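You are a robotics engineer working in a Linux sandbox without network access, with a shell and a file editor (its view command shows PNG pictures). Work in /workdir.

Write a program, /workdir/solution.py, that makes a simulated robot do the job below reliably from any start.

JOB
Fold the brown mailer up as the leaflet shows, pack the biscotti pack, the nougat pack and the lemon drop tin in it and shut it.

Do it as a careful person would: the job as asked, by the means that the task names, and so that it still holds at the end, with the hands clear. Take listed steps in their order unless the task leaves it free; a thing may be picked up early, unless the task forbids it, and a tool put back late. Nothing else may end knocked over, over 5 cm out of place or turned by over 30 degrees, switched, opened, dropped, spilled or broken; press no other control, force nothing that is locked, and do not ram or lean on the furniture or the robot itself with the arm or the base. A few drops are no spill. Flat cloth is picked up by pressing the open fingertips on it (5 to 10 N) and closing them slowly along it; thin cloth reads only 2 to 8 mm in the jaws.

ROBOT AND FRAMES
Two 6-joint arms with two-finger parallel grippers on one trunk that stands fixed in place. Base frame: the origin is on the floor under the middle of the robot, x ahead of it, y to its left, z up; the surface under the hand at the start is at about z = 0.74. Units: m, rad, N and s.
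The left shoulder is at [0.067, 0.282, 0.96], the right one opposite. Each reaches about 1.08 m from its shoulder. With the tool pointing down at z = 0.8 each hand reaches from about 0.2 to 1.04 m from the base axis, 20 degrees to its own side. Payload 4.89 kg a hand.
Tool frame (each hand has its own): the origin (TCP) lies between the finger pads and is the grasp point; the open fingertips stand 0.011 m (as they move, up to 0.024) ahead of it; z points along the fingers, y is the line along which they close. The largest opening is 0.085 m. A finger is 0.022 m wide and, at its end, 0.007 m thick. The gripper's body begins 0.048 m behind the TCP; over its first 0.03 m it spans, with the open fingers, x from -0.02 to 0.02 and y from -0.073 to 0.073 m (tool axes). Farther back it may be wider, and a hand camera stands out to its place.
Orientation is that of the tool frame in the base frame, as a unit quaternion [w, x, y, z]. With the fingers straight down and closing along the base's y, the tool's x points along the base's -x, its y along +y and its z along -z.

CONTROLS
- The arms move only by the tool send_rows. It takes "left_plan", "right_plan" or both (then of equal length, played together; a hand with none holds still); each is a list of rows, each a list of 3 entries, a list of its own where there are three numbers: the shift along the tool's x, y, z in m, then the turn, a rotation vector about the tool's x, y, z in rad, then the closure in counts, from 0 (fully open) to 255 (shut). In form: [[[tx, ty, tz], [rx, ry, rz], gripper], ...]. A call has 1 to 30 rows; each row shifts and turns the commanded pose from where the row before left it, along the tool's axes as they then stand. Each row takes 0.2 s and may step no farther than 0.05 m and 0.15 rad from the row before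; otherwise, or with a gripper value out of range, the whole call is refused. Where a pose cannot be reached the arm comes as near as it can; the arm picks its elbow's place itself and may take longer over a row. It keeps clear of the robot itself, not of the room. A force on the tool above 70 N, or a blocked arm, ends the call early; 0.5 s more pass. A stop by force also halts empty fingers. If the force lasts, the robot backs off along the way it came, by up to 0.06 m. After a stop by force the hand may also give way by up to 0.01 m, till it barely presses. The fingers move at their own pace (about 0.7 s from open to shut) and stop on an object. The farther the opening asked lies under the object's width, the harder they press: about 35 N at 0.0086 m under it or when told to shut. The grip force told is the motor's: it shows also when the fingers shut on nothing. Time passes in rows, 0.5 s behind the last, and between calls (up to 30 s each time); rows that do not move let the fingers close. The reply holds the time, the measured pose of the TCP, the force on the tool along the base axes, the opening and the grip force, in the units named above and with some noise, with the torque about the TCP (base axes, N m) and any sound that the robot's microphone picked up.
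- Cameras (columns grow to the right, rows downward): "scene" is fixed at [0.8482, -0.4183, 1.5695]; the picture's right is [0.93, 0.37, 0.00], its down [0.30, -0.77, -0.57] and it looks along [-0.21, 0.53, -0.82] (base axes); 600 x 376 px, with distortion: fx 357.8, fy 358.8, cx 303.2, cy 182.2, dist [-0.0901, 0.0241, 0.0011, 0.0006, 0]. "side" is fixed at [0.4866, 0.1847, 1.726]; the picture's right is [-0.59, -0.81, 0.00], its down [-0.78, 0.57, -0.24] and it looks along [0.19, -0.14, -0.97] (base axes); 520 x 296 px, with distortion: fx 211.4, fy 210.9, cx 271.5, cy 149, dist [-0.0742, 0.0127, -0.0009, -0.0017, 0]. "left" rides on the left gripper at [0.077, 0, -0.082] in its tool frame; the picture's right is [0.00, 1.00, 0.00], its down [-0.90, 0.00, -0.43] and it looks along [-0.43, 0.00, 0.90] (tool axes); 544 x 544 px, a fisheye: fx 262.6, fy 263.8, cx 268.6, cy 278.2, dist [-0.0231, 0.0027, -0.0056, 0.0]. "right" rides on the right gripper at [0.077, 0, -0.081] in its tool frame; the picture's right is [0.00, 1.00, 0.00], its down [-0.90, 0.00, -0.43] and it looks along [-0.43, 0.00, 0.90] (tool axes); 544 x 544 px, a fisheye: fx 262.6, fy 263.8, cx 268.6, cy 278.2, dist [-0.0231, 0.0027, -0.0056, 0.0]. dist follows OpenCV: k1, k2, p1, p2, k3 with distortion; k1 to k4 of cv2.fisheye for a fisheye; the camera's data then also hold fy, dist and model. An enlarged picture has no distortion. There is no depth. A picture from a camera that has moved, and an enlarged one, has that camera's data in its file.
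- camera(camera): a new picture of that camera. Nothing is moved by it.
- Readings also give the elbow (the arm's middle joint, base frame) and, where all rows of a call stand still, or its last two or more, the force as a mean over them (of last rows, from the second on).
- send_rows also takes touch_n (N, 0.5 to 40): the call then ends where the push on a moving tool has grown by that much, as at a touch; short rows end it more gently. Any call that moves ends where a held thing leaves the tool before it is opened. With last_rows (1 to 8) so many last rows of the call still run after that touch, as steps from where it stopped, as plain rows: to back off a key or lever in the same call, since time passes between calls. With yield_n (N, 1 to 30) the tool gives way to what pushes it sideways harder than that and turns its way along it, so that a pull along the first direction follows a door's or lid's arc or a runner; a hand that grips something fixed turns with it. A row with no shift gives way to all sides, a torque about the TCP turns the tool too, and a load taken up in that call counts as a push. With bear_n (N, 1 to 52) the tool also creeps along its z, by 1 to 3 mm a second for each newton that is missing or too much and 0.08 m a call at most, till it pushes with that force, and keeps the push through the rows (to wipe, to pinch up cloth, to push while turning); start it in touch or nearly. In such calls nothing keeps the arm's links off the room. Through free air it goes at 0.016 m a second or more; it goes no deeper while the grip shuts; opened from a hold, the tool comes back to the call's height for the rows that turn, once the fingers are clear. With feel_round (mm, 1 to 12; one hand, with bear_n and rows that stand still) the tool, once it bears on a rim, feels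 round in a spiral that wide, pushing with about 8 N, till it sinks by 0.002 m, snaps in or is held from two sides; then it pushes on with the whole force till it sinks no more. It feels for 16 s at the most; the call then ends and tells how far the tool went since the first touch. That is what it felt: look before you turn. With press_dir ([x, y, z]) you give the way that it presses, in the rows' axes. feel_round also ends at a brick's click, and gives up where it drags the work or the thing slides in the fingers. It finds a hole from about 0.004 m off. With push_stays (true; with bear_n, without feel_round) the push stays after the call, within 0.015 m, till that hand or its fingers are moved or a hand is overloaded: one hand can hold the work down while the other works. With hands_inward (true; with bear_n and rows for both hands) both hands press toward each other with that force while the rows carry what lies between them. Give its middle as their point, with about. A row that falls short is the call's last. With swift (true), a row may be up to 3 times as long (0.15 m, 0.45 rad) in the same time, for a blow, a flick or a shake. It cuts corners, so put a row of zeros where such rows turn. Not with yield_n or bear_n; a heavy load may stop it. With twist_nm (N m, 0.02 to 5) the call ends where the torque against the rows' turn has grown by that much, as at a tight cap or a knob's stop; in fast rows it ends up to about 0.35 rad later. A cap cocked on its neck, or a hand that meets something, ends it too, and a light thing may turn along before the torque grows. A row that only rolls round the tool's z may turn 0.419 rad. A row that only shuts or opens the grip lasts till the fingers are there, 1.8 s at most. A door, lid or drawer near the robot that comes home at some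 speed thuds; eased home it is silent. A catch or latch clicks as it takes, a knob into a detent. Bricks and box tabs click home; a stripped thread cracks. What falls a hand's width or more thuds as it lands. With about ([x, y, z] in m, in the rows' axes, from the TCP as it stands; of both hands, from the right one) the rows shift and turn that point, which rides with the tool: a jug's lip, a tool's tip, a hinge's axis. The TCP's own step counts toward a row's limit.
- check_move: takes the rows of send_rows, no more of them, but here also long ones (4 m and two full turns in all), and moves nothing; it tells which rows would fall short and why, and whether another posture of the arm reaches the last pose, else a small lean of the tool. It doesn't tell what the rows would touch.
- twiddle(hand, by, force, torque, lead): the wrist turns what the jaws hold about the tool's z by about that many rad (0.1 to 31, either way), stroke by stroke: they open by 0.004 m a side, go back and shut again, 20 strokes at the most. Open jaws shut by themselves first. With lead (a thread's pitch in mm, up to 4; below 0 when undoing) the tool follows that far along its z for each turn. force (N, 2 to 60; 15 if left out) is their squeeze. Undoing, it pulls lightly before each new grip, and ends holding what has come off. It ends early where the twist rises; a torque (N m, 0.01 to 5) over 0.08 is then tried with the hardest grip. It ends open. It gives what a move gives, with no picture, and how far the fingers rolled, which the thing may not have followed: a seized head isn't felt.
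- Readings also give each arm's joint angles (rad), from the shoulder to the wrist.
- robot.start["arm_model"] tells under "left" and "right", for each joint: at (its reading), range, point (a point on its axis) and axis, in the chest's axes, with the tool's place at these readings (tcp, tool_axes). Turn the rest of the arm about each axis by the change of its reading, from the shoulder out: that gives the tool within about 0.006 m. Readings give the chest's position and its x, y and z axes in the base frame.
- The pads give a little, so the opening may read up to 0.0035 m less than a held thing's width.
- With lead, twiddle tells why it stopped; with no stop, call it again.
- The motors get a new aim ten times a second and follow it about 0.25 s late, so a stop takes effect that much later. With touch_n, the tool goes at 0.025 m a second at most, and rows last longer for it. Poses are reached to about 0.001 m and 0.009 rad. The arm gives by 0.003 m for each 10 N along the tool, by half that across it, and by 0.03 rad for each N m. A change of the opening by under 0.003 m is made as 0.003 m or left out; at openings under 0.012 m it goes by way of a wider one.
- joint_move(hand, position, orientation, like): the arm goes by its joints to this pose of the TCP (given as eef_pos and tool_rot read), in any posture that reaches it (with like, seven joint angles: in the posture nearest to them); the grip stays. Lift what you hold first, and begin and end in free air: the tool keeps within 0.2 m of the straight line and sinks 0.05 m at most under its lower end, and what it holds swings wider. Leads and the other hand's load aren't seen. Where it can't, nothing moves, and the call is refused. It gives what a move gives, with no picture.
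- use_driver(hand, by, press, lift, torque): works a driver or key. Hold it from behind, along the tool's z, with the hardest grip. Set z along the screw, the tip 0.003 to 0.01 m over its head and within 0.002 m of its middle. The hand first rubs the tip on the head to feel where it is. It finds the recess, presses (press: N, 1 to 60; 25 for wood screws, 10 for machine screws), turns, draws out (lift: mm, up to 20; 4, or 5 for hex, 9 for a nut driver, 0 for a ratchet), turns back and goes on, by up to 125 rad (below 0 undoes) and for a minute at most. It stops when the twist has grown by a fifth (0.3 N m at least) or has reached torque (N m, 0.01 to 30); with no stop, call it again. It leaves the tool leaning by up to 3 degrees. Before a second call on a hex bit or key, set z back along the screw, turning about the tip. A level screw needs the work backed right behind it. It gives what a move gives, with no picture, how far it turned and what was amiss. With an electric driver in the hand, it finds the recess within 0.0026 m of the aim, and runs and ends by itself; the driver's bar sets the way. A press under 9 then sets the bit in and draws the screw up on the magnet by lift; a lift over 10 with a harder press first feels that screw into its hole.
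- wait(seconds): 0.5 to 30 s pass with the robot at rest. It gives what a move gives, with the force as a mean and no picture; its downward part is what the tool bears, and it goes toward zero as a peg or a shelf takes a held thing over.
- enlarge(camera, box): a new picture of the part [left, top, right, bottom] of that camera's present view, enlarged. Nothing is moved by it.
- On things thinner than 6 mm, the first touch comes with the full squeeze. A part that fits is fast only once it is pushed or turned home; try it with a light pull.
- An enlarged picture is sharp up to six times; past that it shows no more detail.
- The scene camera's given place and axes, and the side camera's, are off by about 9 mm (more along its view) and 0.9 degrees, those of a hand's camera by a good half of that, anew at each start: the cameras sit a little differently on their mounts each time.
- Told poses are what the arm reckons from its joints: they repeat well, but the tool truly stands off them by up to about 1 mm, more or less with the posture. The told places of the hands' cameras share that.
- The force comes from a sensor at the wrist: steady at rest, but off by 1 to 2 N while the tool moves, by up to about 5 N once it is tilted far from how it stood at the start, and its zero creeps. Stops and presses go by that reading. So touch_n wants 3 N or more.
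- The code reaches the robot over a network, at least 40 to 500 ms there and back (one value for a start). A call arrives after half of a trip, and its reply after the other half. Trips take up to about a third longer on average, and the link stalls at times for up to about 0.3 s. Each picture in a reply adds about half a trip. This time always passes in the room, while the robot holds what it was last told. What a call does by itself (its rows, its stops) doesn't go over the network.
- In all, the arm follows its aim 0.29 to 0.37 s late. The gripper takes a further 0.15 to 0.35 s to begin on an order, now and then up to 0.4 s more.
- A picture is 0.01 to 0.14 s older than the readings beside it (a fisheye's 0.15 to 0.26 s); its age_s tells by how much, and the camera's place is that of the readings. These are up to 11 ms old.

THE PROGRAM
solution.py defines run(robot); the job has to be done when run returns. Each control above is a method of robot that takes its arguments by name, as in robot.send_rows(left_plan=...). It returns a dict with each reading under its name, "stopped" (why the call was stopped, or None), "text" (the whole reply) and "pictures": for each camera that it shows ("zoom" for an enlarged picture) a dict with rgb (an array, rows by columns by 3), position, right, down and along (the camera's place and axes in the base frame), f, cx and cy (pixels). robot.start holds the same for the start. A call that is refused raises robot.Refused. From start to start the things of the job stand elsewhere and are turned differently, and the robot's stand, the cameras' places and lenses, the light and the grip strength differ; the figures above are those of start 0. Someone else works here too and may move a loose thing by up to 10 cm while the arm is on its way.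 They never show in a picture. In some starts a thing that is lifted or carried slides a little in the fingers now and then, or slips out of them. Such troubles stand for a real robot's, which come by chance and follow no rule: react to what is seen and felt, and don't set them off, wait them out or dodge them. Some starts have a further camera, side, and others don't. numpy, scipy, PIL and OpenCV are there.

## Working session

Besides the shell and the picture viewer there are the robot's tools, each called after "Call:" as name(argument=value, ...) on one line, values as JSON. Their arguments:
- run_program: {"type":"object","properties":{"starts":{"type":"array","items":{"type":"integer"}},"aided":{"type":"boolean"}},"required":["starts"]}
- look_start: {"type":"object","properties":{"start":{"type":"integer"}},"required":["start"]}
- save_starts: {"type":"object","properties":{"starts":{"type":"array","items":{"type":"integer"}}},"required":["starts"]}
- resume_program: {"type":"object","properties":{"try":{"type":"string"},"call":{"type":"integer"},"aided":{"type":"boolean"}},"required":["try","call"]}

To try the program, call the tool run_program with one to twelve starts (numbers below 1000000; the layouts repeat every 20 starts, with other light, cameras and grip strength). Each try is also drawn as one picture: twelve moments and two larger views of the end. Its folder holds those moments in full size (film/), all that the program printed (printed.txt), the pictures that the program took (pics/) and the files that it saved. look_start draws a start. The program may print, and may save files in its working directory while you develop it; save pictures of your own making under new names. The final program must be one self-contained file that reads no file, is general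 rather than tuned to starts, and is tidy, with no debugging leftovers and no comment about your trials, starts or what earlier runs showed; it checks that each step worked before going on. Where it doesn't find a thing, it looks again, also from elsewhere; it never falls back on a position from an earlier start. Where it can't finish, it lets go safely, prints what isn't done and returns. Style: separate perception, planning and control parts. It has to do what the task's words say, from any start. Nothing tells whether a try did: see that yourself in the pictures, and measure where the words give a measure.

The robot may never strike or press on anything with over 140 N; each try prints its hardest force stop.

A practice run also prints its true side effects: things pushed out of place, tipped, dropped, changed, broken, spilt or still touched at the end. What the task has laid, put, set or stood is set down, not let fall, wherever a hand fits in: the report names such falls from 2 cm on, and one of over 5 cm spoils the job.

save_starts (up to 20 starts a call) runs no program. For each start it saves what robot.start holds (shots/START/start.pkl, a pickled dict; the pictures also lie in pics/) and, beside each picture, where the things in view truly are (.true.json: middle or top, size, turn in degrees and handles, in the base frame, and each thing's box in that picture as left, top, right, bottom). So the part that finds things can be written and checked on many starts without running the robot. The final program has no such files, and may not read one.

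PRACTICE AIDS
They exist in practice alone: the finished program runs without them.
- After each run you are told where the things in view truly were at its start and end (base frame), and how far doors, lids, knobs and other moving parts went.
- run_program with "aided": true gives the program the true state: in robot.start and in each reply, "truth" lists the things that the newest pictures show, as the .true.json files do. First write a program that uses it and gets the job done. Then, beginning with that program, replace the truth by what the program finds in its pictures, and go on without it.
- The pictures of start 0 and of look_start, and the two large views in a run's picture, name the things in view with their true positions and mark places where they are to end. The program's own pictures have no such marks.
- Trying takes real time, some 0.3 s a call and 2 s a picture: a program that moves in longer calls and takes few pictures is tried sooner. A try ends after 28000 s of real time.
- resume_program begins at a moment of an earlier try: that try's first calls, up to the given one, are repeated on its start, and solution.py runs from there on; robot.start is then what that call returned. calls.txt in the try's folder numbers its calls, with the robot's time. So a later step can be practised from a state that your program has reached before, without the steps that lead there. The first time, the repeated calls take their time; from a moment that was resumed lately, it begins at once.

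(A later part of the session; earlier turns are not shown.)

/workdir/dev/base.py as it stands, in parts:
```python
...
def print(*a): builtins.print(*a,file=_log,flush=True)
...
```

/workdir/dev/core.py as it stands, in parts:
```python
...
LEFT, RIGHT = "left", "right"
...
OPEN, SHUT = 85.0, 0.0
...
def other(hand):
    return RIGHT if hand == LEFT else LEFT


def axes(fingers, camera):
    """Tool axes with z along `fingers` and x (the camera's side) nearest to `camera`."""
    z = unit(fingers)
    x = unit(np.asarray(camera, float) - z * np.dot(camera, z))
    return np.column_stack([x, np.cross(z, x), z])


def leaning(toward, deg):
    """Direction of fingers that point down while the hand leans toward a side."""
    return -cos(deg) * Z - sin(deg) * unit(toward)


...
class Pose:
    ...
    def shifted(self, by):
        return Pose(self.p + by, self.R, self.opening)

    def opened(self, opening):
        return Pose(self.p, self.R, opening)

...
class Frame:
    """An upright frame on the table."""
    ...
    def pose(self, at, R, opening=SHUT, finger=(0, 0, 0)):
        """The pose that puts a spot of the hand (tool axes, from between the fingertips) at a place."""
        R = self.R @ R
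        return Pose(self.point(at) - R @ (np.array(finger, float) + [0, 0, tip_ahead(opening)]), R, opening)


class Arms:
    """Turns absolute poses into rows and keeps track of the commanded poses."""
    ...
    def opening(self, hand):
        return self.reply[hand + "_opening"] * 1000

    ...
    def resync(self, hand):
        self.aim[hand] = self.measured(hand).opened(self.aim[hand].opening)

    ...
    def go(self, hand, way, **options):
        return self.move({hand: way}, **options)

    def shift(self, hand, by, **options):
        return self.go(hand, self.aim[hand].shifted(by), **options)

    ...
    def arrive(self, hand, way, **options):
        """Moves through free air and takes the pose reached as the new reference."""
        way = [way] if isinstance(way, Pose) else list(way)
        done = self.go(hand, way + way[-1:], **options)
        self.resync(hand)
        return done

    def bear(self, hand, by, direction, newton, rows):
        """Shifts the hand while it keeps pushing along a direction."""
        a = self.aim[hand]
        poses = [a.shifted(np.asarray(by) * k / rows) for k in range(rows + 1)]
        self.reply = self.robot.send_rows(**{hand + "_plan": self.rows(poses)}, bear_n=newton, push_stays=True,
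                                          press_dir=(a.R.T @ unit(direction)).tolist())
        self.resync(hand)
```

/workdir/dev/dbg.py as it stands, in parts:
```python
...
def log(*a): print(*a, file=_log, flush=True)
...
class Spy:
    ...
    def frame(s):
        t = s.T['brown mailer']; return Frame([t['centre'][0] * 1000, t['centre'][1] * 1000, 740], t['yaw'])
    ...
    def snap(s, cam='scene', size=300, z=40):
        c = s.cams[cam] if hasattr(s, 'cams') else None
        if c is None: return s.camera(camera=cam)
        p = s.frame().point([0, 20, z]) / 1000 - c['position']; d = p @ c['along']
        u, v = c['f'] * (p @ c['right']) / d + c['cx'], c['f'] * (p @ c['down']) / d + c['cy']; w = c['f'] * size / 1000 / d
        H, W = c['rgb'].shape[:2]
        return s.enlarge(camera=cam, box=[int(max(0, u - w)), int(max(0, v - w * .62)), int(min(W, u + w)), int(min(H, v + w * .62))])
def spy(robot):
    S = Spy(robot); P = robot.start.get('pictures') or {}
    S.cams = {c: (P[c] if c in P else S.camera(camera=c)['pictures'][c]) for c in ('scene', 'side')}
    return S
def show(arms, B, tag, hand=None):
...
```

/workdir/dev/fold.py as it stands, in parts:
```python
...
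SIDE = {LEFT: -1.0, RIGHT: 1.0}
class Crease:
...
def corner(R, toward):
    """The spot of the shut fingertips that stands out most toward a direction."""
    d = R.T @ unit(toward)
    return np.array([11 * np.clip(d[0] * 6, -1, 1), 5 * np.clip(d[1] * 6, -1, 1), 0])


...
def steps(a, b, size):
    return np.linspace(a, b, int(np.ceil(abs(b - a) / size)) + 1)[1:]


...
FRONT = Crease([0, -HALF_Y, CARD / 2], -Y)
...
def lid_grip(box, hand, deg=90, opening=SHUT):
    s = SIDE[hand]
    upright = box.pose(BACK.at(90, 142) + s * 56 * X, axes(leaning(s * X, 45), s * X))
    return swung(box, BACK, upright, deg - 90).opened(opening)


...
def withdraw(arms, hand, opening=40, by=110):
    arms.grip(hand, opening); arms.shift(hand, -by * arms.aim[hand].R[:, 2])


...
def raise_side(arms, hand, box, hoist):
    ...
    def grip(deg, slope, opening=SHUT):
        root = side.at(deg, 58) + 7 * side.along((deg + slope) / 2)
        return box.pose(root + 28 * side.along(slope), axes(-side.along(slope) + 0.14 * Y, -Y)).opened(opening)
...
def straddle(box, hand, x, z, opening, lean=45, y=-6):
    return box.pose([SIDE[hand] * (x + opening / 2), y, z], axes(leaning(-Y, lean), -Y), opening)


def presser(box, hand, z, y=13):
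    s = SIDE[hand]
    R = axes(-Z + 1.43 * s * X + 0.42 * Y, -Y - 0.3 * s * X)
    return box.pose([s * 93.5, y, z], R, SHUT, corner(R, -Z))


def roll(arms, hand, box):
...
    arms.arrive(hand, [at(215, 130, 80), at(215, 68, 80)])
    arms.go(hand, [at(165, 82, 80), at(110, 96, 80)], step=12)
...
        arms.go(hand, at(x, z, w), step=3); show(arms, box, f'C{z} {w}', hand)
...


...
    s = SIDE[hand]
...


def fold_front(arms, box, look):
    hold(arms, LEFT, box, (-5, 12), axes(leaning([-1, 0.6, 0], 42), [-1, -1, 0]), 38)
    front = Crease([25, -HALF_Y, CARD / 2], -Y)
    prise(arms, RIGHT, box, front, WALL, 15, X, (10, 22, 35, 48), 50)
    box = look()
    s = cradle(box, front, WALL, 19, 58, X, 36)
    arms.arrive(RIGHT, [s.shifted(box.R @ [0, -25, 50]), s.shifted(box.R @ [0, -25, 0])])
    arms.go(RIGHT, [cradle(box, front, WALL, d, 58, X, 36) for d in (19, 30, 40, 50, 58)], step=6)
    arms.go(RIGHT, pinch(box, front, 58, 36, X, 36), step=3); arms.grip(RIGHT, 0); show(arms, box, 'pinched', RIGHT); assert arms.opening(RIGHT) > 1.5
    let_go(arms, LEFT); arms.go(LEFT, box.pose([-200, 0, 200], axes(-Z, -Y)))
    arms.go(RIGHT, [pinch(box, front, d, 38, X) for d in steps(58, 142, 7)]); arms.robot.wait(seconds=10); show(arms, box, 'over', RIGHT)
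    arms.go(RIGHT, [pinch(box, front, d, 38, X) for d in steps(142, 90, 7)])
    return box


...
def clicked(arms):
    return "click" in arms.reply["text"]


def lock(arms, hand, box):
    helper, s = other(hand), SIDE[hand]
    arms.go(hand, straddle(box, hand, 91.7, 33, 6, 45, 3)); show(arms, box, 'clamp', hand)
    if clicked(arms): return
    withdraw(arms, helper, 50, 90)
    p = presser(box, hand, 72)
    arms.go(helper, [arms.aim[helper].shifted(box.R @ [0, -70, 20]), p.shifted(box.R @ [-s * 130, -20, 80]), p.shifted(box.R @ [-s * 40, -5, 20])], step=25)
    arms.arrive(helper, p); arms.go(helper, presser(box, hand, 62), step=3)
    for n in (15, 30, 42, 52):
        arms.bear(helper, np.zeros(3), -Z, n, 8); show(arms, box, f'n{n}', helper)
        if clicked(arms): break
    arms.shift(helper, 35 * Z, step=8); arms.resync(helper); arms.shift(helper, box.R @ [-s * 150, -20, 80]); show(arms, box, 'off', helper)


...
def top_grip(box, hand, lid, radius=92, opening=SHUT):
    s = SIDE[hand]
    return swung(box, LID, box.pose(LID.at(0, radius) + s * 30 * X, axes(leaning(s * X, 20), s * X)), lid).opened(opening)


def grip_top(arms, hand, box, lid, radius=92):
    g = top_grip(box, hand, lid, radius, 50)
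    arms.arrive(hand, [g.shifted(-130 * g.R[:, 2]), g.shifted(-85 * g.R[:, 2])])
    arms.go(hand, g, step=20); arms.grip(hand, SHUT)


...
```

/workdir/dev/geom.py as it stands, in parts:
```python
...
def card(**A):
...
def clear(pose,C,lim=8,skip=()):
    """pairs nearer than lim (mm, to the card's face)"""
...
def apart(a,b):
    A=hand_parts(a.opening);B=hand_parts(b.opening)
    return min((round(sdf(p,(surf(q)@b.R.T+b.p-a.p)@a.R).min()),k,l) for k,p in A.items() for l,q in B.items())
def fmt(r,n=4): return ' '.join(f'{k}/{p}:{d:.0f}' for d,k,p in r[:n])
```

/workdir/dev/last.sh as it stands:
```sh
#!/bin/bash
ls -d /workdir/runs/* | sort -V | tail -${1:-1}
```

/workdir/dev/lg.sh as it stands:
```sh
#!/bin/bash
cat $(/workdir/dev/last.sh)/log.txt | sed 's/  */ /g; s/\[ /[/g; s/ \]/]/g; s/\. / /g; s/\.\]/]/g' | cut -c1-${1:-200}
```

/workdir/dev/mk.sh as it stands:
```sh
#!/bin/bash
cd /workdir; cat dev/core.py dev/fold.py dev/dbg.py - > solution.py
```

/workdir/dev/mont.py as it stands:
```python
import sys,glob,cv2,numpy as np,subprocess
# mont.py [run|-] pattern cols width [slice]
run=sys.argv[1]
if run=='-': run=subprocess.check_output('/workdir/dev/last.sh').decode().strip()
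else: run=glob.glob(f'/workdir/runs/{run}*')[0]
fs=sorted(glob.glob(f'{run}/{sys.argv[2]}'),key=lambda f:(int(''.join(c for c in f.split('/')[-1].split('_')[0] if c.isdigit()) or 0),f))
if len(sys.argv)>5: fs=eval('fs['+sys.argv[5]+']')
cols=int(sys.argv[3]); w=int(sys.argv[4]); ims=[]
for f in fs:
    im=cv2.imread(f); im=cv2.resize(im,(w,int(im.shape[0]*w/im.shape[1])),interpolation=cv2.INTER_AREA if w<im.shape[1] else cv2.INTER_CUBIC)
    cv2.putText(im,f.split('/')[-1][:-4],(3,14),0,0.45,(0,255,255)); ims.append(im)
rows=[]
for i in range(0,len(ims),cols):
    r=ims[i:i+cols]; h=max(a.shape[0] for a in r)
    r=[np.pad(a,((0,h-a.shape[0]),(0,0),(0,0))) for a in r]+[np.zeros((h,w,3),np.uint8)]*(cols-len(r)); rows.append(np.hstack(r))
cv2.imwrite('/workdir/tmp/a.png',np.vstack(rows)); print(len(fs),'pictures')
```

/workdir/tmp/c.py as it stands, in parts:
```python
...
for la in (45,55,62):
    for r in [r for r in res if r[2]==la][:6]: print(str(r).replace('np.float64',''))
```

Call:
resume_program(try="runs/031_start18", call=90, aided=true)

```text
start 18: the program ran to its end; ended at 336 s after 72 calls; force stops 0; side effects: none; picture: runs/040_start18/film.png
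truly, at the start (base frame, m): brown mailer middle [0.635, -0.072, 0.741], turned -94.0 degrees; biscotti pack middle [0.548, 0.277, 0.751], turned -170.0 degrees; brown mailer inside top [0.639, -0.072, 0.743], turned -94.0 degrees; nougat pack middle [0.763, 0.211, 0.749], turned 21.0 degrees; lemon drop tin middle [0.506, -0.341, 0.75], turned -153.0 degrees; brown mailer left inner wall middle [0.648, 0.119, 0.741], turned to 0.0 degrees (shut 90.0, open 0.0); brown mailer left wall top middle [0.646, 0.088, 0.741], turned to 0.0 degrees (shut 90.0, open 0.0); brown mailer right front ear middle [0.545, -0.185, 0.741], turned to -0.0 degrees (shut 90.0, open 0.0); brown mailer left front ear middle [0.561, 0.052, 0.741], turned to -0.0 degrees (shut 90.0, open 0.0); brown mailer left outer wall middle [0.643, 0.055, 0.741], turned to -0.0 degrees (shut 90.0, open 0.0); brown mailer right outer wall middle [0.626, -0.199, 0.741], turned to -0.0 degrees (shut 90.0, open 0.0); brown mailer right wall top middle [0.624, -0.231, 0.741], turned to 0.0 degrees (shut 90.0, open 0.0); brown mailer front wall middle [0.552, -0.066, 0.741], turned to 0.0 degrees (shut 90.0, open 0.0); brown mailer right inner wall middle [0.622, -0.263, 0.741], turned to 0.0 degrees (shut 90.0, open 0.0); brown mailer left back ear middle [0.724, 0.041, 0.741], turned to 0.0 degrees (shut 90.0, open 0.0); brown mailer right back ear middle [0.708, -0.196, 0.741], turned to 0.0 degrees (shut 90.0, open 0.0)
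truly, at the end (base frame, m): brown mailer middle [0.57, -0.059, 0.741], turned -88.0 degrees; biscotti pack middle [0.548, 0.277, 0.751], turned -170.0 degrees; brown mailer inside top [0.574, -0.059, 0.743], turned -88.0 degrees; nougat pack middle [0.763, 0.211, 0.749], turned 21.0 degrees; lemon drop tin middle [0.506, -0.341, 0.75], turned -153.0 degrees; brown mailer tuck flap middle [0.67, -0.056, 0.922], turned to 0.5 degrees (shut 90.0, open 0.0); brown mailer right lid wing middle [0.646, -0.165, 0.849], turned to 0.0 degrees (shut 90.0, open 0.0); brown mailer lid middle [0.643, -0.057, 0.849], turned to -19.1 degrees (shut 90.0, open 0.0); brown mailer left lid wing middle [0.64, 0.051, 0.849], turned to 0.2 degrees (shut 90.0, open 0.0); brown mailer left wall top middle [0.568, 0.036, 0.8], turned to 80.2 degrees (shut 90.0, open 0.0); brown mailer left front ear middle [0.537, 0.035, 0.769], turned to 89.5 degrees (shut 90.0, open 0.0); brown mailer right wall top middle [0.573, -0.154, 0.8], turned to 83.2 degrees (shut 90.0, open 0.0); brown mailer left outer wall middle [0.568, 0.04, 0.771], turned to 89.6 degrees (shut 90.0, open 0.0); brown mailer left inner wall middle [0.568, 0.033, 0.772], turned to 98.9 degrees (shut 90.0, open 0.0); brown mailer back wall middle [0.625, -0.057, 0.771], turned to 89.1 degrees (shut 90.0, open 0.0); brown mailer right back ear middle [0.604, -0.153, 0.769], turned to 89.5 degrees (shut 90.0, open 0.0)
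truly, parts that move: brown mailer left inner wall turns from 90 (shut) to 0 (open) degrees: 0 at the start, -1.1 to 100.3 on the way, 98.9 at the end; brown mailer left wall top turns from 90 (shut) to 0 (open) degrees: 0 at the start, -1.5 to 99.3 on the way, 80.2 at the end; brown mailer right front ear turns from 90 (shut) to 0 (open) degrees: -0 at the start, -0 to 94.1 on the way, 89.5 at the end; brown mailer left front ear turns from 90 (shut) to 0 (open) degrees: -0 at the start, -0 to 90 on the way, 89.5 at the end; brown mailer left outer wall turns from 90 (shut) to 0 (open) degrees: -0 at the start, -6.6 to 90.4 on the way, 89.6 at the end; brown mailer right outer wall turns from 90 (shut) to 0 (open) degrees: -0 at the start, -0 to 90.4 on the way, 89.5 at the end; brown mailer right wall top turns from 90 (shut) to 0 (open) degrees: 0 at the start, 0 to 84.8 on the way, 83.2 at the end; brown mailer front wall turns from 90 (shut) to 0 (open) degrees: 0 at the start, 0 to 89.4 on the way, 89.4 at the end
```

```bash
cd /workdir; dev/lg.sh 200 | tail -n +7; python3 dev/mont.py - 'pics/*zoom.png' 3 500
```

```text
 10 C34 17 R[91.3 2.9 36] w17 F[-0.8 -2.4 3] LF[-1.9 -0.7 1.9] box[0 0] 0 | b=87 f=80 lid=3 RbE=90 RfE=91 Rin=98 Rout=90 Rtop=68
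 11 C33 13 R[93.6 2.5 34.6] w14 F[0.2 -1.1 2.5] LF[-1.1 -0.5 1] box[0 0] 0 | b=87 f=81 lid=3 RbE=89 RfE=90 Rin=105 Rout=89 Rtop=68
 12 clamp R[94.6 2.8 34.5] w10 F[3.8 -2.4 1.9] LF[-2.7 -0.6 1.4] box[-1 0] 0 | b=87 f=81 lid=3 RbE=90 RfE=90 Rin=111 Rout=90 Rtop=69
 18 n15 L[94.8 22.9 67.8] w0 F[-2.6 -1.3 15.6] RF[0.2 -0.9 1.3] box[-2 0] 0 | b=82 f=82 LbE=80 RbE=90 RfE=90 Rin=112 Rout=90 Rtop=68
 19 n30 L[94.7 22.6 67.1] w0 F[-3.2 -2.3 31.1] RF[0.6 -0 0.6] box[-2 0] 0 | b=82 f=82 LbE=80 RbE=90 RfE=90 Rin=111 Rout=90 Rtop=69
 20 n42 L[94.5 22.6 66.5] w0 F[-3.5 -2.4 41.7] RF[1 0.6 -0.4] box[-2 0] 0 | b=82 f=82 LbE=80 RbE=90 RfE=90 Rin=107 Rout=90 Rtop=73
 NOTE 21 heard: click, click
 21 n52 L[94.3 22.6 65.5] w0 F[-3.4 -2.6 51.6] RF[1.2 0.9 -1.6] box[-2 0] 0 | b=83 f=87 LbE=80 RbE=90 RfE=90 Rin=97 Rout=90 Rtop=84
 23 off L[-53.5 1.7 155.8] w0 F[0.1 -1 0.1] RF[-0 -2.1 -1.5] box[-2 0] 0 | b=87 f=88 RbE=90 RfE=90 Rin=96 Rout=90 Rtop=85
 26 under L[-185.5 0.6 20.6] w40 F[-0.5 -0.6 0.3] RF[0.4 -2.1 -2] box[1 -0] 0 tilt1 | f=88 LbE=80 Lout=-7 RbE=90 RfE=90 Rin=96 Rout=90 Rtop=85
 27 down L[-185.6 0.6 20.4] w40 F[-0.1 -0.7 -0.4] RF[0.5 -2.4 -1.4] box[0 0] 0 | f=88 LbE=80 Lin=3 Lout=7 Ltop=3 RbE=90 RfE=90 Rin=96 Rout=90 Rtop=85
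 30 side50 L[-149.2 0.7 76.8] w3 F[-1.3 0.2 -0.5] RF[1.5 -2.7 -1.9] box[1 -0] 0 tilt1 | LbE=84 Lin=12 Lout=48 Ltop=9 RbE=90 RfE=90 Rin=96 Rout=90 Rtop=84
 31 side92 L[-93.7 0.6 93.8] w3 F[-1.8 0.8 0.3] RF[2 -3.5 -1.9] box[1 -1] 1 | LbE=90 LfE=90 Lin=4 Lout=90 RbE=90 RfE=90 Rin=96 Rout=90 Rtop=84
 34 sidefree L[-166.5 -8.4 140.6] w50 F[0.1 -0.5 -0.4] RF[0.7 -2.4 -0.4] box[0 0] 0 | b=88 f=88 Lin=4 RbE=90 RfE=90 Rin=96 Rout=90 Rtop=84
 37 up L[-150.2 2.8 97.5] w81 F[-0.8 1.1 2.4] RF[0.5 -2.9 -0.3] box[-0 -2] 1 | LbE=89 Lin=8 Lout=85 Ltop=5 RbE=90 RfE=90 Rin=96 Rout=90 Rtop=84
 38 A L[-112.7 2.5 69.4] w81 F[-1.2 -0.9 3.2] RF[0.6 -3.3 -0.3] box[1 -2] 1 | LbE=90 LfE=90 Lin=15 Lout=90 Ltop=74 RbE=90 RfE=90 Rin=96 Rout=90 Rtop=84
 39 C55 80 L[-112.3 2.6 58] w82 F[0.1 -0 5.1] RF[1.3 -2.8 -1.1] box[1 -2] 1 | LbE=90 LfE=90 Lin=16 Lout=90 Ltop=99 RbE=90 RfE=90 Rin=96 Rout=90 Rtop=84
 40 C50 38 L[-89 2.8 51.1] w38 F[0.1 -0.2 1.2] RF[-0.4 -2.2 -1.2] box[0 1] 0 | LbE=89 LfE=89 Lin=38 Lout=87 Ltop=90 RbE=90 RfE=90 Rin=96 Rout=90 Rtop=84
 41 C41 30 L[-86.3 3.1 42] w30 F[1 -1.3 1.8] RF[-0.9 -2 -1.4] box[0 0] 0 | LbE=89 LfE=89 Lin=45 Lout=88 Ltop=96 RbE=90 RfE=90 Rin=96 Rout=90 Rtop=84
 42 C36 23 L[-88.8 3.1 37.8] w22 F[0.2 -0 4.1] RF[0.6 -2.7 -0.1] box[1 -0] 0 | LbE=89 LfE=89 Lin=58 Lout=89 Ltop=98 RbE=90 RfE=90 Rin=96 Rout=90 Rtop=84
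 43 C34 17 L[-90.7 2.6 35.9] w20 F[4.2 -1.1 3.4] RF[-2.6 -1.9 -1.4] box[0 0] 0 | LbE=89 LfE=89 Lin=63 Lout=89 Ltop=97 RbE=90 RfE=90 Rin=96 Rout=90 Rtop=84
 44 C33 13 L[-91.5 2.5 36.1] w20 F[5.4 0.2 6.6] RF[-3.8 -2.1 -2.6] box[-1 0] 0 | LbE=89 LfE=89 Lin=68 Lout=89 Ltop=94 RbE=90 RfE=90 Rin=96 Rout=90 Rtop=84
 45 clamp L[-91.8 2.6 36.2] w19 F[4.3 0.4 6.8] RF[-3.9 -2.2 -1.3] box[-1 0] 0 | LbE=89 LfE=89 Lin=71 Lout=89 Ltop=92 RbE=90 RfE=90 Rin=96 Rout=90 Rtop=84
 51 n15 R[-92.9 23.6 61.6] w0 F[7.3 0.9 15.1] LF[-0.8 -1.9 7.8] box[-2 0] 0 | b=88 f=88 LbE=89 LfE=89 Lin=80 Lout=89 Ltop=85 Rtop=83
 52 n30 R[-89.5 24.2 45] w0 F[16.5 1 14.2] LF[-6.4 -1.7 7] box[-4 1] 0 | b=88 f=88 LbE=89 LfE=89 Lin=81 Lout=89 Ltop=85 Rin=96
 53 n42 R[-85.8 25 19.1] w0 F[25.3 1.2 21.1] LF[-12.4 -2.1 8.5] box[-6 1] 1 | b=88 f=88 LbE=90 LfE=90 Lin=90 Lout=90 Ltop=78 RbE=90 Rin=96
 NOTE 54 heard: click, click
 54 n52 R[-91 24.3 9.3] w0 F[10.4 -3.9 50.8] LF[-9.1 -1.2 1.8] box[-3 2] 1 | b=88 f=88 LbE=90 LfE=90 Lin=100 Lout=90 Ltop=80 RbE=90 Rin=96
 56 off R[54.6 2.9 100.2] w0 F[0.8 0.7 -3.1] LF[-1 -0.6 3.4] box[1 2] 1 | LbE=90 LfE=90 Lin=100 Lout=90 Ltop=80 RfE=90 Rin=96 Rout=90 Rtop=83
 63 top R[30.3 54.7 150.7] w3 F[-0.4 0.8 -1] LF[0.3 -1.4 3.7] box[0 0] 0 | b=89 f=89 LbE=90 LfE=90 Lin=100 Lout=90 Ltop=80
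 65 back R[30.6 117.7 128.8] w3 F[2.3 2.5 2.7] LF[1.4 -1 4.1] box[0 0] 0 | b=86 f=89 LbE=90 LfE=90 Lin=100 Lout=90 Ltop=80 lid=-37
 68 lidfree R[65.1 119.8 235.2] w40 F[0.4 1.6 -1] LF[-0.5 -0.1 3.7] box[-0 -1] 0 | b=89 f=89 LbE=90 LfE=90 Lin=100 Lout=90 Ltop=80 lid=-19
 72 free L[-196.5 -61.9 216.7] w30 F[0.5 -0.9 0.1] RF[0.2 1.4 -0.9] box[-0 -1] 0 | b=89 LfE=90 Lin=99 Lout=90 Ltop=80 lid=-19 RbE=90 Rtop=83
3 pictures
```

```bash
cd /workdir
python3 - <<'E'
s=open('dev/fold.py').read()
a=s.index('def roll('); b=s.index('def fold_front')
s=s[:a]+'''def roll(arms, hand, box):
    at = lambda x, z, w: straddle(box, hand, x, z, w, 10, 0)
    arms.arrive(hand, [at(215, 130, 80), at(215, 68, 80)])
    arms.go(hand, [at(165, 82, 80), at(110, 96, 80)], step=12)
    arms.go(hand, [at(92, 90, 80), at(78, 76, 80), at(71, 62, 80), at(70, 52, 80)], step=8); show(arms, box, 'A', hand)
    for x, z, w in ((66, 46, 40), (65, 28, 37), (65, 13, 37), (72, 13, 30), (78, 13, 23), (84, 13, 17), (88, 13, 13)):
        arms.go(hand, at(x, z, w), step=3); show(arms, box, f'C{z} {w}', hand)
    arms.go(hand, at(94.7, 13, SHUT)); show(arms, box, 'clamp', hand)


def square_front(arms, hand, box):
    s = SIDE[hand]
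    R = axes(leaning(-Y + 0.5 * s * X, 25), s * X)
    at = lambda deg, off: box.pose(FRONT.at(deg, 48, off) + s * 25 * X, R, SHUT, corner(R, Y))
    arms.arrive(hand, [at(80, 25).shifted(130 * Z), at(80, 12)])
    arms.go(hand, [at(80, 0), at(93, 1.4)], step=3); show(arms, box, 'square', hand)


'''+s[b:]
open('dev/fold.py','w').write(s)
E
cat > tmp/w.py <<'E'
exec(open('dev/geom.py').read()); exec(open('dev/fold.py').read())
B=Frame([0,0,0],0)
C=card(f=81,b=88,lid=3,fE=88,bE=88,Rout=90,Rtop=68,Rin=111)
a=straddle(B,RIGHT,94.7,13,0,10,0).opened(10); print(fmt(clear(a,C,10,skip=[(k,p) for k in ('tip','fing') for p in ('Rin','Rout','Rtop','RfE','RbE')]),9), apart(a,lid_grip(B,LEFT)), apart(straddle(B,RIGHT,65,13,37,10,0),lid_grip(B,LEFT)))
R=axes(leaning(-Y-0.5*X,25),-X)
for deg,off in ((80,12),(92,1.4)):
    p=B.pose(FRONT.at(deg,48,off)-25*X,R,SHUT,corner(R,Y)); print(fmt(clear(p,card(f=deg,b=88,lid=3,fE=88,bE=88),15),6),apart(p,a))
E
python3 tmp/w.py | sed 's/np.float64//g'
dev/mk.sh <<'E'
def run(robot):
    S = spy(robot); A = Arms(S); B = S.frame(); A.aim[LEFT].opening = 0
    A.go(LEFT, lid_grip(B, LEFT, 92).shifted(-1.0 * Z))
    roll(A, RIGHT, B)
    withdraw(A, LEFT, 50, 90); A.go(LEFT, A.aim[LEFT].shifted(B.R @ [0, -90, 0]).opened(0)); show(A, B, 'let', LEFT)
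    square_front(A, LEFT, B)
    for n in (25, 40, 52):
        A.bear(RIGHT, np.zeros(3), -Z, n, 6); show(A, B, f'n{n}', RIGHT); log('   grip', A.reply['right_finger_force'])
        if clicked(A): break
    S.snap()
E
```

```text
inner-/Rout:2 inner-/Rtop:2 inner+/Rin:3 inner+/Rtop:3 inner-/RfE:4 inner+/RfE:7 tip+/base:8 tip-/base:8 inner-/Rin:9 (105, 'outer+', 'tip-') (92, 'outer+', 'tip-')
tip+/f:8 (63, 'outer+', 'outer+')
tip+/f:-2 tip-/f:4 (52, 'outer+', 'outer+')
```

Call:
resume_program(try="runs/031_start18", call=90, aided=true)

```text
start 18: the program ran to its end; ended at 244 s after 23 calls; force stops 0; side effects: treat box is still touched; treat box right side is still touched; treat box right inner is still touched; treat box front is still touched; picture: runs/041_start18/film.png
truly, at the start (base frame, m): brown mailer middle [0.635, -0.072, 0.741], turned -94.0 degrees; biscotti pack middle [0.548, 0.277, 0.751], turned -170.0 degrees; brown mailer inside top [0.639, -0.072, 0.743], turned -94.0 degrees; nougat pack middle [0.763, 0.211, 0.749], turned 21.0 degrees; lemon drop tin middle [0.506, -0.341, 0.75], turned -153.0 degrees; brown mailer left inner wall middle [0.648, 0.119, 0.741], turned to 0.0 degrees (shut 90.0, open 0.0); brown mailer left wall top middle [0.646, 0.088, 0.741], turned to 0.0 degrees (shut 90.0, open 0.0); brown mailer right front ear middle [0.545, -0.185, 0.741], turned to -0.0 degrees (shut 90.0, open 0.0); brown mailer left front ear middle [0.561, 0.052, 0.741], turned to -0.0 degrees (shut 90.0, open 0.0); brown mailer left outer wall middle [0.643, 0.055, 0.741], turned to -0.0 degrees (shut 90.0, open 0.0); brown mailer right outer wall middle [0.626, -0.199, 0.741], turned to -0.0 degrees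 (shut 90.0, open 0.0); brown mailer right wall top middle [0.624, -0.231, 0.741], turned to 0.0 degrees (shut 90.0, open 0.0); brown mailer front wall middle [0.552, -0.066, 0.741], turned to 0.0 degrees (shut 90.0, open 0.0); brown mailer right inner wall middle [0.622, -0.263, 0.741], turned to 0.0 degrees (shut 90.0, open 0.0); brown mailer left back ear middle [0.724, 0.041, 0.741], turned to 0.0 degrees (shut 90.0, open 0.0); brown mailer right back ear middle [0.708, -0.196, 0.741], turned to 0.0 degrees (shut 90.0, open 0.0)
truly, at the end (base frame, m): brown mailer middle [0.572, -0.059, 0.741], turned -91.0 degrees; biscotti pack middle [0.548, 0.277, 0.751], turned -170.0 degrees; brown mailer inside top [0.576, -0.059, 0.743], turned -91.0 degrees; nougat pack middle [0.763, 0.211, 0.749], turned 21.0 degrees; lemon drop tin middle [0.506, -0.341, 0.75], turned -153.0 degrees; brown mailer right outer wall middle [0.571, -0.157, 0.771], turned to 90.1 degrees (shut 90.0, open 0.0); brown mailer right inner wall middle [0.571, -0.151, 0.774], turned to 112.4 degrees (shut 90.0, open 0.0); brown mailer right front ear middle [0.541, -0.154, 0.769], turned to 89.6 degrees (shut 90.0, open 0.0); brown mailer right wall top middle [0.571, -0.154, 0.801], turned to 67.5 degrees (shut 90.0, open 0.0); brown mailer right back ear middle [0.605, -0.155, 0.772], turned to 89.6 degrees (shut 90.0, open 0.0); brown mailer front wall middle [0.518, -0.059, 0.77], turned to 91.5 degrees (shut 90.0, open 0.0); brown mailer left front ear middle [0.543, 0.038, 0.769], turned to 86.2 degrees (shut 90.0, open 0.0); brown mailer right lid wing middle [0.639, -0.168, 0.852], turned to 0.0 degrees (shut 90.0, open 0.0); brown mailer back wall middle [0.63, -0.06, 0.77], turned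 to 81.9 degrees (shut 90.0, open 0.0); brown mailer left back ear middle [0.608, 0.039, 0.772], turned to 80.3 degrees (shut 90.0, open 0.0); brown mailer lid middle [0.64, -0.06, 0.851], turned to 1.2 degrees (shut 90.0, open 0.0)
truly, parts that move: brown mailer left inner wall turns from 90 (shut) to 0 (open) degrees: 0 at the start, 0 to 0 on the way, 0 at the end; brown mailer left wall top turns from 90 (shut) to 0 (open) degrees: 0 at the start, 0 to 0 on the way, 0 at the end; brown mailer right front ear turns from 90 (shut) to 0 (open) degrees: -0 at the start, -0 to 93.5 on the way, 89.6 at the end; brown mailer left front ear turns from 90 (shut) to 0 (open) degrees: -0 at the start, -0 to 86.2 on the way, 86.2 at the end; brown mailer left outer wall turns from 90 (shut) to 0 (open) degrees: -0 at the start, -0 to -0 on the way, -0 at the end; brown mailer right outer wall turns from 90 (shut) to 0 (open) degrees: -0 at the start, -0 to 90.4 on the way, 90.1 at the end; brown mailer right wall top turns from 90 (shut) to 0 (open) degrees: 0 at the start, 0 to 67.5 on the way, 67.5 at the end; brown mailer front wall turns from 90 (shut) to 0 (open) degrees: 0 at the start, 0 to 91.5 on the way, 91.5 at the end
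```

```bash
cd /workdir; dev/lg.sh 200
```

```text
 6 A R[109.3 -0 55] w82 F[-0.6 0.9 3.3] LF[-0.9 -0.6 3.8] box[-0 -3] 0 | b=89 f=79 lid=3 RbE=90 RfE=92 Rin=54 Rout=90 Rtop=57
 7 C46 40 R[85.6 -0.4 47.1] w40 F[0.1 -1.3 0.7] LF[0.9 -0.3 3.8] box[1 -2] 0 | b=89 f=79 lid=3 RbE=89 RfE=88 Rin=66 Rout=85 Rtop=57
 8 C28 37 R[83.2 -0.1 29.5] w36 F[-0 -0.7 1.8] LF[0.9 -0.5 4.2] box[1 -2] 0 | b=89 f=79 lid=3 RbE=90 RfE=94 Rin=76 Rout=90 Rtop=65
 9 C13 37 R[83.2 0.3 13.9] w36 F[0.8 -0.4 2] LF[0.6 -0.3 3.7] box[1 -2] 0 | b=89 f=79 lid=3 RbE=89 RfE=91 Rin=86 Rout=89 Rtop=65
 10 C13 30 R[86.4 0.5 13.3] w29 F[-1 -1.1 0] LF[-1.1 -0.1 3.4] box[1 -2] 0 | b=89 f=79 lid=3 RbE=89 RfE=90 Rin=94 Rout=89 Rtop=64
 11 C13 23 R[89.4 -0 13.5] w22 F[1 -0.7 -1] LF[-2.6 -0.3 2.9] box[-0 -2] 0 | b=89 f=80 lid=3 RbE=89 RfE=89 Rin=102 Rout=89 Rtop=63
 12 C13 17 R[92.2 0.1 13.5] w17 F[-0.2 -1.7 0.5] LF[-0.8 -0.4 2.9] box[1 -2] 0 | b=89 f=80 lid=3 RbE=90 RfE=89 Rin=109 Rout=90 Rtop=62
 13 C13 13 R[93.6 -0.4 13.2] w13 F[1 -1.2 0.8] LF[-0.8 -0.9 4.1] box[1 -2] 0 | b=89 f=80 lid=3 RbE=90 RfE=90 Rin=113 Rout=90 Rtop=62
 14 clamp R[94.7 -0.2 13] w9 F[1.7 -0.5 -0.4] LF[-3.2 -0.6 3.6] box[-0 -2] 0 | b=89 f=81 lid=3 RbE=90 RfE=90 Rin=118 Rout=90 Rtop=62
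 17 let L[-119.2 -43.2 205.5] w0 F[-0.1 -0.1 0.4] RF[-1.1 -0.4 -0.7] box[-1 -2] 0 | b=89 f=81 RbE=90 RfE=90 Rin=118 Rout=90 Rtop=62
 19 square L[-20.5 -58.5 47.8] w0 F[-1.7 -4.6 -0.1] RF[1.4 2.8 -0.4] box[0 2] -2 | b=89 f=92 LbE=80 LfE=86 RbE=90 RfE=90 Rin=117 Rout=90 Rtop=63
 20 n25 R[94.7 1.7 13.2] w10 F[2.4 -2.7 26.4] LF[-0.9 -3.5 -1] box[-1 3] -2 | b=89 f=92 LbE=80 LfE=86 RbE=90 RfE=90 Rin=116 Rout=90 Rtop=63
 grip 22.9
 21 n40 R[94.6 2.6 7.7] w10 F[3.7 -5.2 34.4] LF[-0.5 -2.5 -0.7] box[-1 3] -2 | b=89 f=92 LbE=80 LfE=86 RbE=90 RfE=90 Rin=113 Rout=90 Rtop=67
 grip 23.4
 22 n52 R[94.2 2.8 3.9] w9 F[6.6 -5.4 52.4] LF[0.2 -1.7 -0.1] box[-1 3] -2 | b=82 f=92 LbE=80 LfE=86 RbE=90 RfE=90 Rin=112 Rout=90 Rtop=68
 grip 23.8
```

```bash
cd /workdir
python3 - <<'E'
s=open('dev/fold.py').read()
s=s.replace("""    arms.go(hand, at(94.7, 13, SHUT)); show(arms, box, 'clamp', hand)
""","""    arms.go(hand, straddle(box, hand, 88, 33, 13, 45, 3), step=6); show(arms, box, 'leant', hand)
    arms.go(hand, straddle(box, hand, 94.7, 33, SHUT, 45, 3)); show(arms, box, 'clamp', hand)
""")
a=s.index('def lock('); b=s.index('LID = ')
s=s[:a]+'''def lock(arms, hand, box, square):
    helper, s = other(hand), SIDE[hand]
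    withdraw(arms, helper, 40, 90); arms.go(helper, arms.aim[helper].shifted(box.R @ [0, -70, 10]).opened(SHUT))
    if square:
        square_front(arms, helper, box); arms.shift(helper, box.R @ [0, -15, 0], step=8); arms.shift(helper, 60 * Z)
    p = presser(box, hand, 72)
    arms.go(helper, [p.shifted(box.R @ [-s * 130, -20, 60]), p.shifted(box.R @ [-s * 40, -5, 20])], step=25)
    arms.arrive(helper, p); arms.go(helper, presser(box, hand, 62), step=3)
    for n in (15, 25, 35, 45, 52):
        arms.bear(helper, np.zeros(3), -Z, n, 6); show(arms, box, f'n{n}', helper)
        if clicked(arms): break
    arms.grip(hand, 13); show(arms, box, 'eased', helper); arms.grip(hand, SHUT)
    arms.shift(helper, 35 * Z, step=8); arms.resync(helper); arms.shift(helper, box.R @ [-s * 150, -20, 80]); show(arms, box, 'off', helper)


'''+s[b:]
open('dev/fold.py','w').write(s)
E
dev/mk.sh <<'E'
def run(robot):
    S = spy(robot); A = Arms(S); B = S.frame(); A.aim[LEFT].opening = 0
    A.go(LEFT, lid_grip(B, LEFT, 92).shifted(-1.0 * Z))
    roll(A, RIGHT, B); lock(A, RIGHT, B, True); B = S.frame()
    assert S.T['right wall top']['now'] > 78
    raise_side(A, LEFT, B, [0, 0, 46]); B = S.frame()
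    roll(A, LEFT, B); assert A.opening(LEFT) < 12; lock(A, LEFT, B, False); S.snap(); B = S.frame()
    assert S.T['left wall top']['now'] > 78
    grip_top(A, RIGHT, B, 0); show(A, B, 'top', RIGHT)
    A.go(RIGHT, [top_grip(B, RIGHT, d) for d in steps(0, -42, 6)]); S.wait(seconds=4); show(A, B, 'back', RIGHT)
    A.go(RIGHT, [top_grip(B, RIGHT, d) for d in steps(-42, -20, 6)]); withdraw(A, RIGHT, 40, 100); show(A, B, 'lidfree', RIGHT)
    withdraw(A, LEFT, 30, 90); A.shift(LEFT, B.R @ [-100, 0, 120]); S.snap(); show(A, B, 'free', LEFT)
E
```

```text
(no output)
```

Call:
resume_program(try="runs/031_start18", call=90, aided=true)

```text
start 18: the program ran to its end; ended at 360 s after 84 calls; force stops 0; side effects: none; picture: runs/042_start18/film.png
truly, at the start (base frame, m): brown mailer middle [0.635, -0.072, 0.741], turned -94.0 degrees; biscotti pack middle [0.548, 0.277, 0.751], turned -170.0 degrees; brown mailer inside top [0.639, -0.072, 0.743], turned -94.0 degrees; nougat pack middle [0.763, 0.211, 0.749], turned 21.0 degrees; lemon drop tin middle [0.506, -0.341, 0.75], turned -153.0 degrees; brown mailer left inner wall middle [0.648, 0.119, 0.741], turned to 0.0 degrees (shut 90.0, open 0.0); brown mailer left wall top middle [0.646, 0.088, 0.741], turned to 0.0 degrees (shut 90.0, open 0.0); brown mailer right front ear middle [0.545, -0.185, 0.741], turned to -0.0 degrees (shut 90.0, open 0.0); brown mailer left front ear middle [0.561, 0.052, 0.741], turned to -0.0 degrees (shut 90.0, open 0.0); brown mailer left outer wall middle [0.643, 0.055, 0.741], turned to -0.0 degrees (shut 90.0, open 0.0); brown mailer right outer wall middle [0.626, -0.199, 0.741], turned to -0.0 degrees (shut 90.0, open 0.0); brown mailer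 right wall top middle [0.624, -0.231, 0.741], turned to 0.0 degrees (shut 90.0, open 0.0); brown mailer front wall middle [0.552, -0.066, 0.741], turned to 0.0 degrees (shut 90.0, open 0.0); brown mailer right inner wall middle [0.622, -0.263, 0.741], turned to 0.0 degrees (shut 90.0, open 0.0); brown mailer left back ear middle [0.724, 0.041, 0.741], turned to 0.0 degrees (shut 90.0, open 0.0); brown mailer right back ear middle [0.708, -0.196, 0.741], turned to 0.0 degrees (shut 90.0, open 0.0)
truly, at the end (base frame, m): brown mailer middle [0.57, -0.059, 0.741], turned -89.0 degrees; biscotti pack middle [0.548, 0.277, 0.751], turned -170.0 degrees; brown mailer inside top [0.574, -0.059, 0.743], turned -89.0 degrees; nougat pack middle [0.763, 0.211, 0.749], turned 21.0 degrees; lemon drop tin middle [0.506, -0.341, 0.75], turned -153.0 degrees; brown mailer tuck flap middle [0.669, -0.058, 0.922], turned to 0.7 degrees (shut 90.0, open 0.0); brown mailer right lid wing middle [0.645, -0.166, 0.849], turned to 0.0 degrees (shut 90.0, open 0.0); brown mailer lid middle [0.643, -0.058, 0.849], turned to -18.9 degrees (shut 90.0, open 0.0); brown mailer left lid wing middle [0.641, 0.05, 0.849], turned to 0.2 degrees (shut 90.0, open 0.0); brown mailer left wall top middle [0.568, 0.036, 0.799], turned to 93.6 degrees (shut 90.0, open 0.0); brown mailer left front ear middle [0.537, 0.035, 0.769], turned to 89.5 degrees (shut 90.0, open 0.0); brown mailer right wall top middle [0.572, -0.155, 0.8], turned to 86.0 degrees (shut 90.0, open 0.0); brown mailer left outer wall middle [0.568, 0.039, 0.771], turned to 89.5 degrees (shut 90.0, open 0.0); brown mailer left inner wall middle [0.568, 0.032, 0.771], turned to 85.7 degrees (shut 90.0, open 0.0); brown mailer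 right back ear middle [0.602, -0.154, 0.77], turned to 89.5 degrees (shut 90.0, open 0.0); brown mailer back wall middle [0.624, -0.058, 0.771], turned to 89.0 degrees (shut 90.0, open 0.0)
truly, parts that move: brown mailer left inner wall turns from 90 (shut) to 0 (open) degrees: 0 at the start, -2.1 to 109.2 on the way, 85.7 at the end; brown mailer left wall top turns from 90 (shut) to 0 (open) degrees: 0 at the start, -2.6 to 98.2 on the way, 93.6 at the end; brown mailer right front ear turns from 90 (shut) to 0 (open) degrees: -0 at the start, -0 to 93 on the way, 89.4 at the end; brown mailer left front ear turns from 90 (shut) to 0 (open) degrees: -0 at the start, -0 to 90 on the way, 89.5 at the end; brown mailer left outer wall turns from 90 (shut) to 0 (open) degrees: -0 at the start, -10 to 90.4 on the way, 89.5 at the end; brown mailer right outer wall turns from 90 (shut) to 0 (open) degrees: -0 at the start, -0 to 90.4 on the way, 89.5 at the end; brown mailer right wall top turns from 90 (shut) to 0 (open) degrees: 0 at the start, 0 to 88.7 on the way, 86 at the end; brown mailer front wall turns from 90 (shut) to 0 (open) degrees: 0 at the start, 0 to 89.4 on the way, 89.4 at the end
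```

```bash
cd /workdir; dev/lg.sh 200 | tail -n +8 | sed 's/ [LR][fb]E=[89][0-9]//g'
```

```text
 13 C13 13 R[94.2 1.5 12.9] w14 F[0.5 -0.7 -0.4] LF[-1.7 -0.3 3.5] box[1 -2] 0 | b=89 f=80 lid=3 Rin=113 Rout=90 Rtop=61
 STOP 14 stopped in row 5 (right hand): the held thing left the tool; the commanded pose is now the measured one
 14 leant R[94.4 3.8 33.3] w14 F[0.8 -3.1 -2.7] LF[-0.5 -0.3 1.5] box[1 -3] 1 tilt4 | b=92 f=81 lid=5 Rin=116 Rout=90 Rtop=58
 15 clamp R[95.3 3.4 32.2] w9 F[1.4 -2.9 -1.3] LF[-1.5 0.1 1.2] box[-0 -2] 0 tilt4 | b=92 f=81 lid=5 Rin=120 Rout=90 Rtop=59
 20 square L[-21.3 -60.5 47.5] w0 F[-3.2 -8.9 0.1] RF[3.1 5.5 -1] box[1 6] -3 tilt4 | b=91 f=81 Rin=120 Rout=90 Rtop=60
 26 n15 L[96 22.1 71.3] w0 F[-0.3 -1.9 14.8] RF[-0.2 -3.3 -1] box[-0 -1] 0 tilt4 | b=91 f=81 Rin=120 Rout=90 Rtop=60
 27 n25 L[95.8 21.9 70.4] w0 F[-2.2 -4.7 26.6] RF[0.9 -3.1 -1.9] box[-0 -1] 0 tilt3 | b=91 f=81 Rin=119 Rout=90 Rtop=60
 28 n35 L[95.7 21.4 69.5] w0 F[-1.5 -7 35.1] RF[0.5 -4.2 -5.5] box[-0 -1] 0 tilt2 | b=91 f=81 Rin=118 Rout=90 Rtop=62
 29 n45 L[95.6 20.2 68.3] w0 F[-2.4 -9.3 43.1] RF[1 -4.9 -9.4] box[0 0] 0 tilt1 | b=91 f=82 Rin=116 Rout=90 Rtop=64
 30 n52 L[95.7 19.9 67.1] w0 F[-3.5 -11.3 51.6] RF[1.4 -4.3 -12] box[0 0] 0 | b=91 f=82 Rin=113 Rout=90 Rtop=67
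 NOTE 31 heard: click, click
 31 eased L[95.3 19.8 65.6] w0 F[-3.6 -10.7 49.6] RF[0.1 -2.1 -0.9] box[0 0] 0 | b=83 f=83 Rin=99 Rout=90 Rtop=81
 34 off L[-52.4 2.8 156.6] w0 F[0.1 -0.7 0] RF[0.2 -2.1 -1] box[0 0] 0 | b=87 f=87 Rin=92 Rout=90 Rtop=89
 37 under L[-186.9 0.5 20.9] w40 F[-1.9 -0.5 0.9] RF[1.3 -2.1 -2.3] box[-0 -1] 0 tilt1 | f=87 Lin=-2 Lout=-10 Ltop=-3 Rin=92 Rout=90 Rtop=88
 38 down L[-186.8 0.5 20.5] w40 F[-0.5 -0.5 -0.1] RF[-0.4 -2.1 -2] box[-1 -1] 0 | f=88 Lin=2 Lout=6 Ltop=3 Rin=92 Rout=90 Rtop=88
 41 side50 L[-150 0.3 78.2] w3 F[-1.6 -0.5 -0.3] RF[1.3 -2.5 -2.1] box[-0 -1] 0 | Lin=12 Lout=48 Ltop=9 Rin=92 Rout=90 Rtop=88
 42 side92 L[-94.9 0.4 94.6] w3 F[-3.4 0.2 0.6] RF[3.1 -2.3 -2.4] box[1 -1] 0 | Lin=3 Lout=90 Ltop=2 Rin=92 Rout=90 Rtop=88
 45 sidefree L[-167.7 -8.6 140.8] w50 F[0.4 -0.5 -0.3] RF[-0.1 -2 -2] box[-1 -1] 0 | b=87 f=88 Lin=5 Ltop=2 Rin=92 Rout=90 Rtop=88
 48 A L[-109.7 0.3 54] w82 F[-0.1 0.4 3.2] RF[0.5 -2.9 -3.9] box[1 -0] 0 tilt1 | Lin=15 Lout=90 Ltop=94 Rin=93 Rout=90 Rtop=88
 49 C46 40 L[-85.4 0.9 46.6] w40 F[-0.2 0.1 1.2] RF[0.1 -2.5 -2.9] box[1 -0] 0 tilt1 | Lin=36 Lout=86 Ltop=88 Rin=93 Rout=90 Rtop=87
 50 C28 37 L[-83.1 1.1 29.1] w38 F[0.3 -0.1 1.6] RF[-0.2 -1.9 -3.6] box[1 -0] 0 tilt1 | Lin=44 Lout=88 Ltop=98 Rin=93 Rout=90 Rtop=87
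 51 C13 37 L[-82.9 0.9 13.5] w38 F[0.6 -0 2] RF[-0.4 -2.5 -3.8] box[1 -0] 0 tilt1 | f=88 Lin=54 Lout=89 Ltop=98 Rin=93 Rout=90 Rtop=87
 52 C13 30 L[-86.2 1.3 13] w30 F[1.8 -0.2 -0.4] RF[-1.4 -1.6 -1.8] box[0 0] 0 | Lin=62 Lout=89 Ltop=98 Rin=93 Rout=90 Rtop=87
 53 C13 23 L[-88.1 1.3 13.6] w25 F[4.4 -0.8 0.2] RF[-4.6 -1.9 -2.6] box[-1 0] 0 | Lin=73 Lout=89 Ltop=90 Rin=93 Rout=90 Rtop=88
 STOP 54 stopped in row 2 (left hand): the held thing left the tool; the commanded pose is now the measured one
 54 C13 17 L[-92.1 1.7 13.4] w17 F[0.1 -0.1 -0.3] RF[-0.2 -2.9 -1.9] box[1 -0] 0 | Lin=109 Lout=90 Ltop=70 Rin=93 Rout=90 Rtop=87
 55 C13 13 L[-94.6 0 13.4] w13 F[0.1 -0 0] RF[-0 -2.8 -1.6] box[1 -0] 0 | Lin=109 Lout=90 Ltop=70 Rin=93 Rout=90 Rtop=87
 56 leant L[-94.4 2.6 33.5] w13 F[0.2 -1.1 -0.1] RF[-0 -2.7 -1.9] box[1 -0] 0 | Lin=109 Lout=90 Ltop=70 Rin=93 Rout=90 Rtop=87
 57 clamp L[-94.5 3.4 32.6] w9 F[0.7 -0.7 0.9] RF[-0.4 -2.8 -2.6] box[1 -0] 0 | Lin=108 Lout=90 Ltop=72 Rin=93 Rout=90 Rtop=87
 64 n15 R[-95.6 22.9 67.2] w0 F[-0.4 -0.5 14] LF[0.5 -1.9 -6.1] box[0 0] 0 | b=87 f=88 Lin=109 Lout=90 Ltop=72 Rtop=86
 65 n25 R[-95.2 22.8 66.3] w0 F[-0.3 -2.2 25.2] LF[0.7 -2.3 -8.7] box[0 0] 0 | b=87 f=88 Lin=108 Lout=90 Ltop=72 Rtop=86
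 66 n35 R[-94.9 22.5 66.1] w0 F[-0.4 -2.6 33.6] LF[0.6 -3 -9.7] box[0 0] 0 | b=87 f=88 Lin=105 Lout=90 Ltop=75 Rtop=86
 NOTE 67 heard: click, click
 67 n45 R[-94.6 22.7 65.2] w0 F[0.8 -2.4 43.6] LF[1.1 -0.8 -9.8] box[0 0] 0 | b=89 f=89 Lin=98 Lout=90 Ltop=83 Rtop=86
 68 eased R[-93.9 22.7 64] w0 F[2.4 -2.1 43] LF[0.1 -0.8 0] box[0 0] 0 | b=89 f=89 Lin=86 Lout=90 Ltop=95 Rtop=86
 71 off R[53.8 2.3 158.3] w0 F[0.8 1 -2.6] LF[-0.6 -1.9 3.9] box[1 2] 0 | f=89 Lin=86 Lout=90 Ltop=95 Rtop=86
 75 top R[30.3 55.7 151.3] w3 F[-0.5 0.2 -0.9] LF[0.3 -1.3 3.3] box[0 0] 0 | b=89 f=89 Lin=86 Lout=90 Ltop=95
 77 back R[30.7 118.1 128.8] w3 F[1.1 3.1 1.3] LF[1.2 -0.9 3.6] box[-0 -1] 0 | b=86 f=89 Lin=86 Lout=90 Ltop=95 lid=-38
 80 lidfree R[64.6 120.2 235.2] w40 F[-0.2 2.2 -1.4] LF[-0.4 -1.3 2.7] box[-1 0] 0 | b=89 f=89 Lin=86 Lout=90 Ltop=95 lid=-19
 84 free L[-196.3 -63 216.7] w30 F[0.2 -0.8 -0.3] RF[0.7 1.8 -1] box[-1 0] 0 | b=89 Lin=86 Lout=90 Ltop=94 lid=-19 Rtop=86
```

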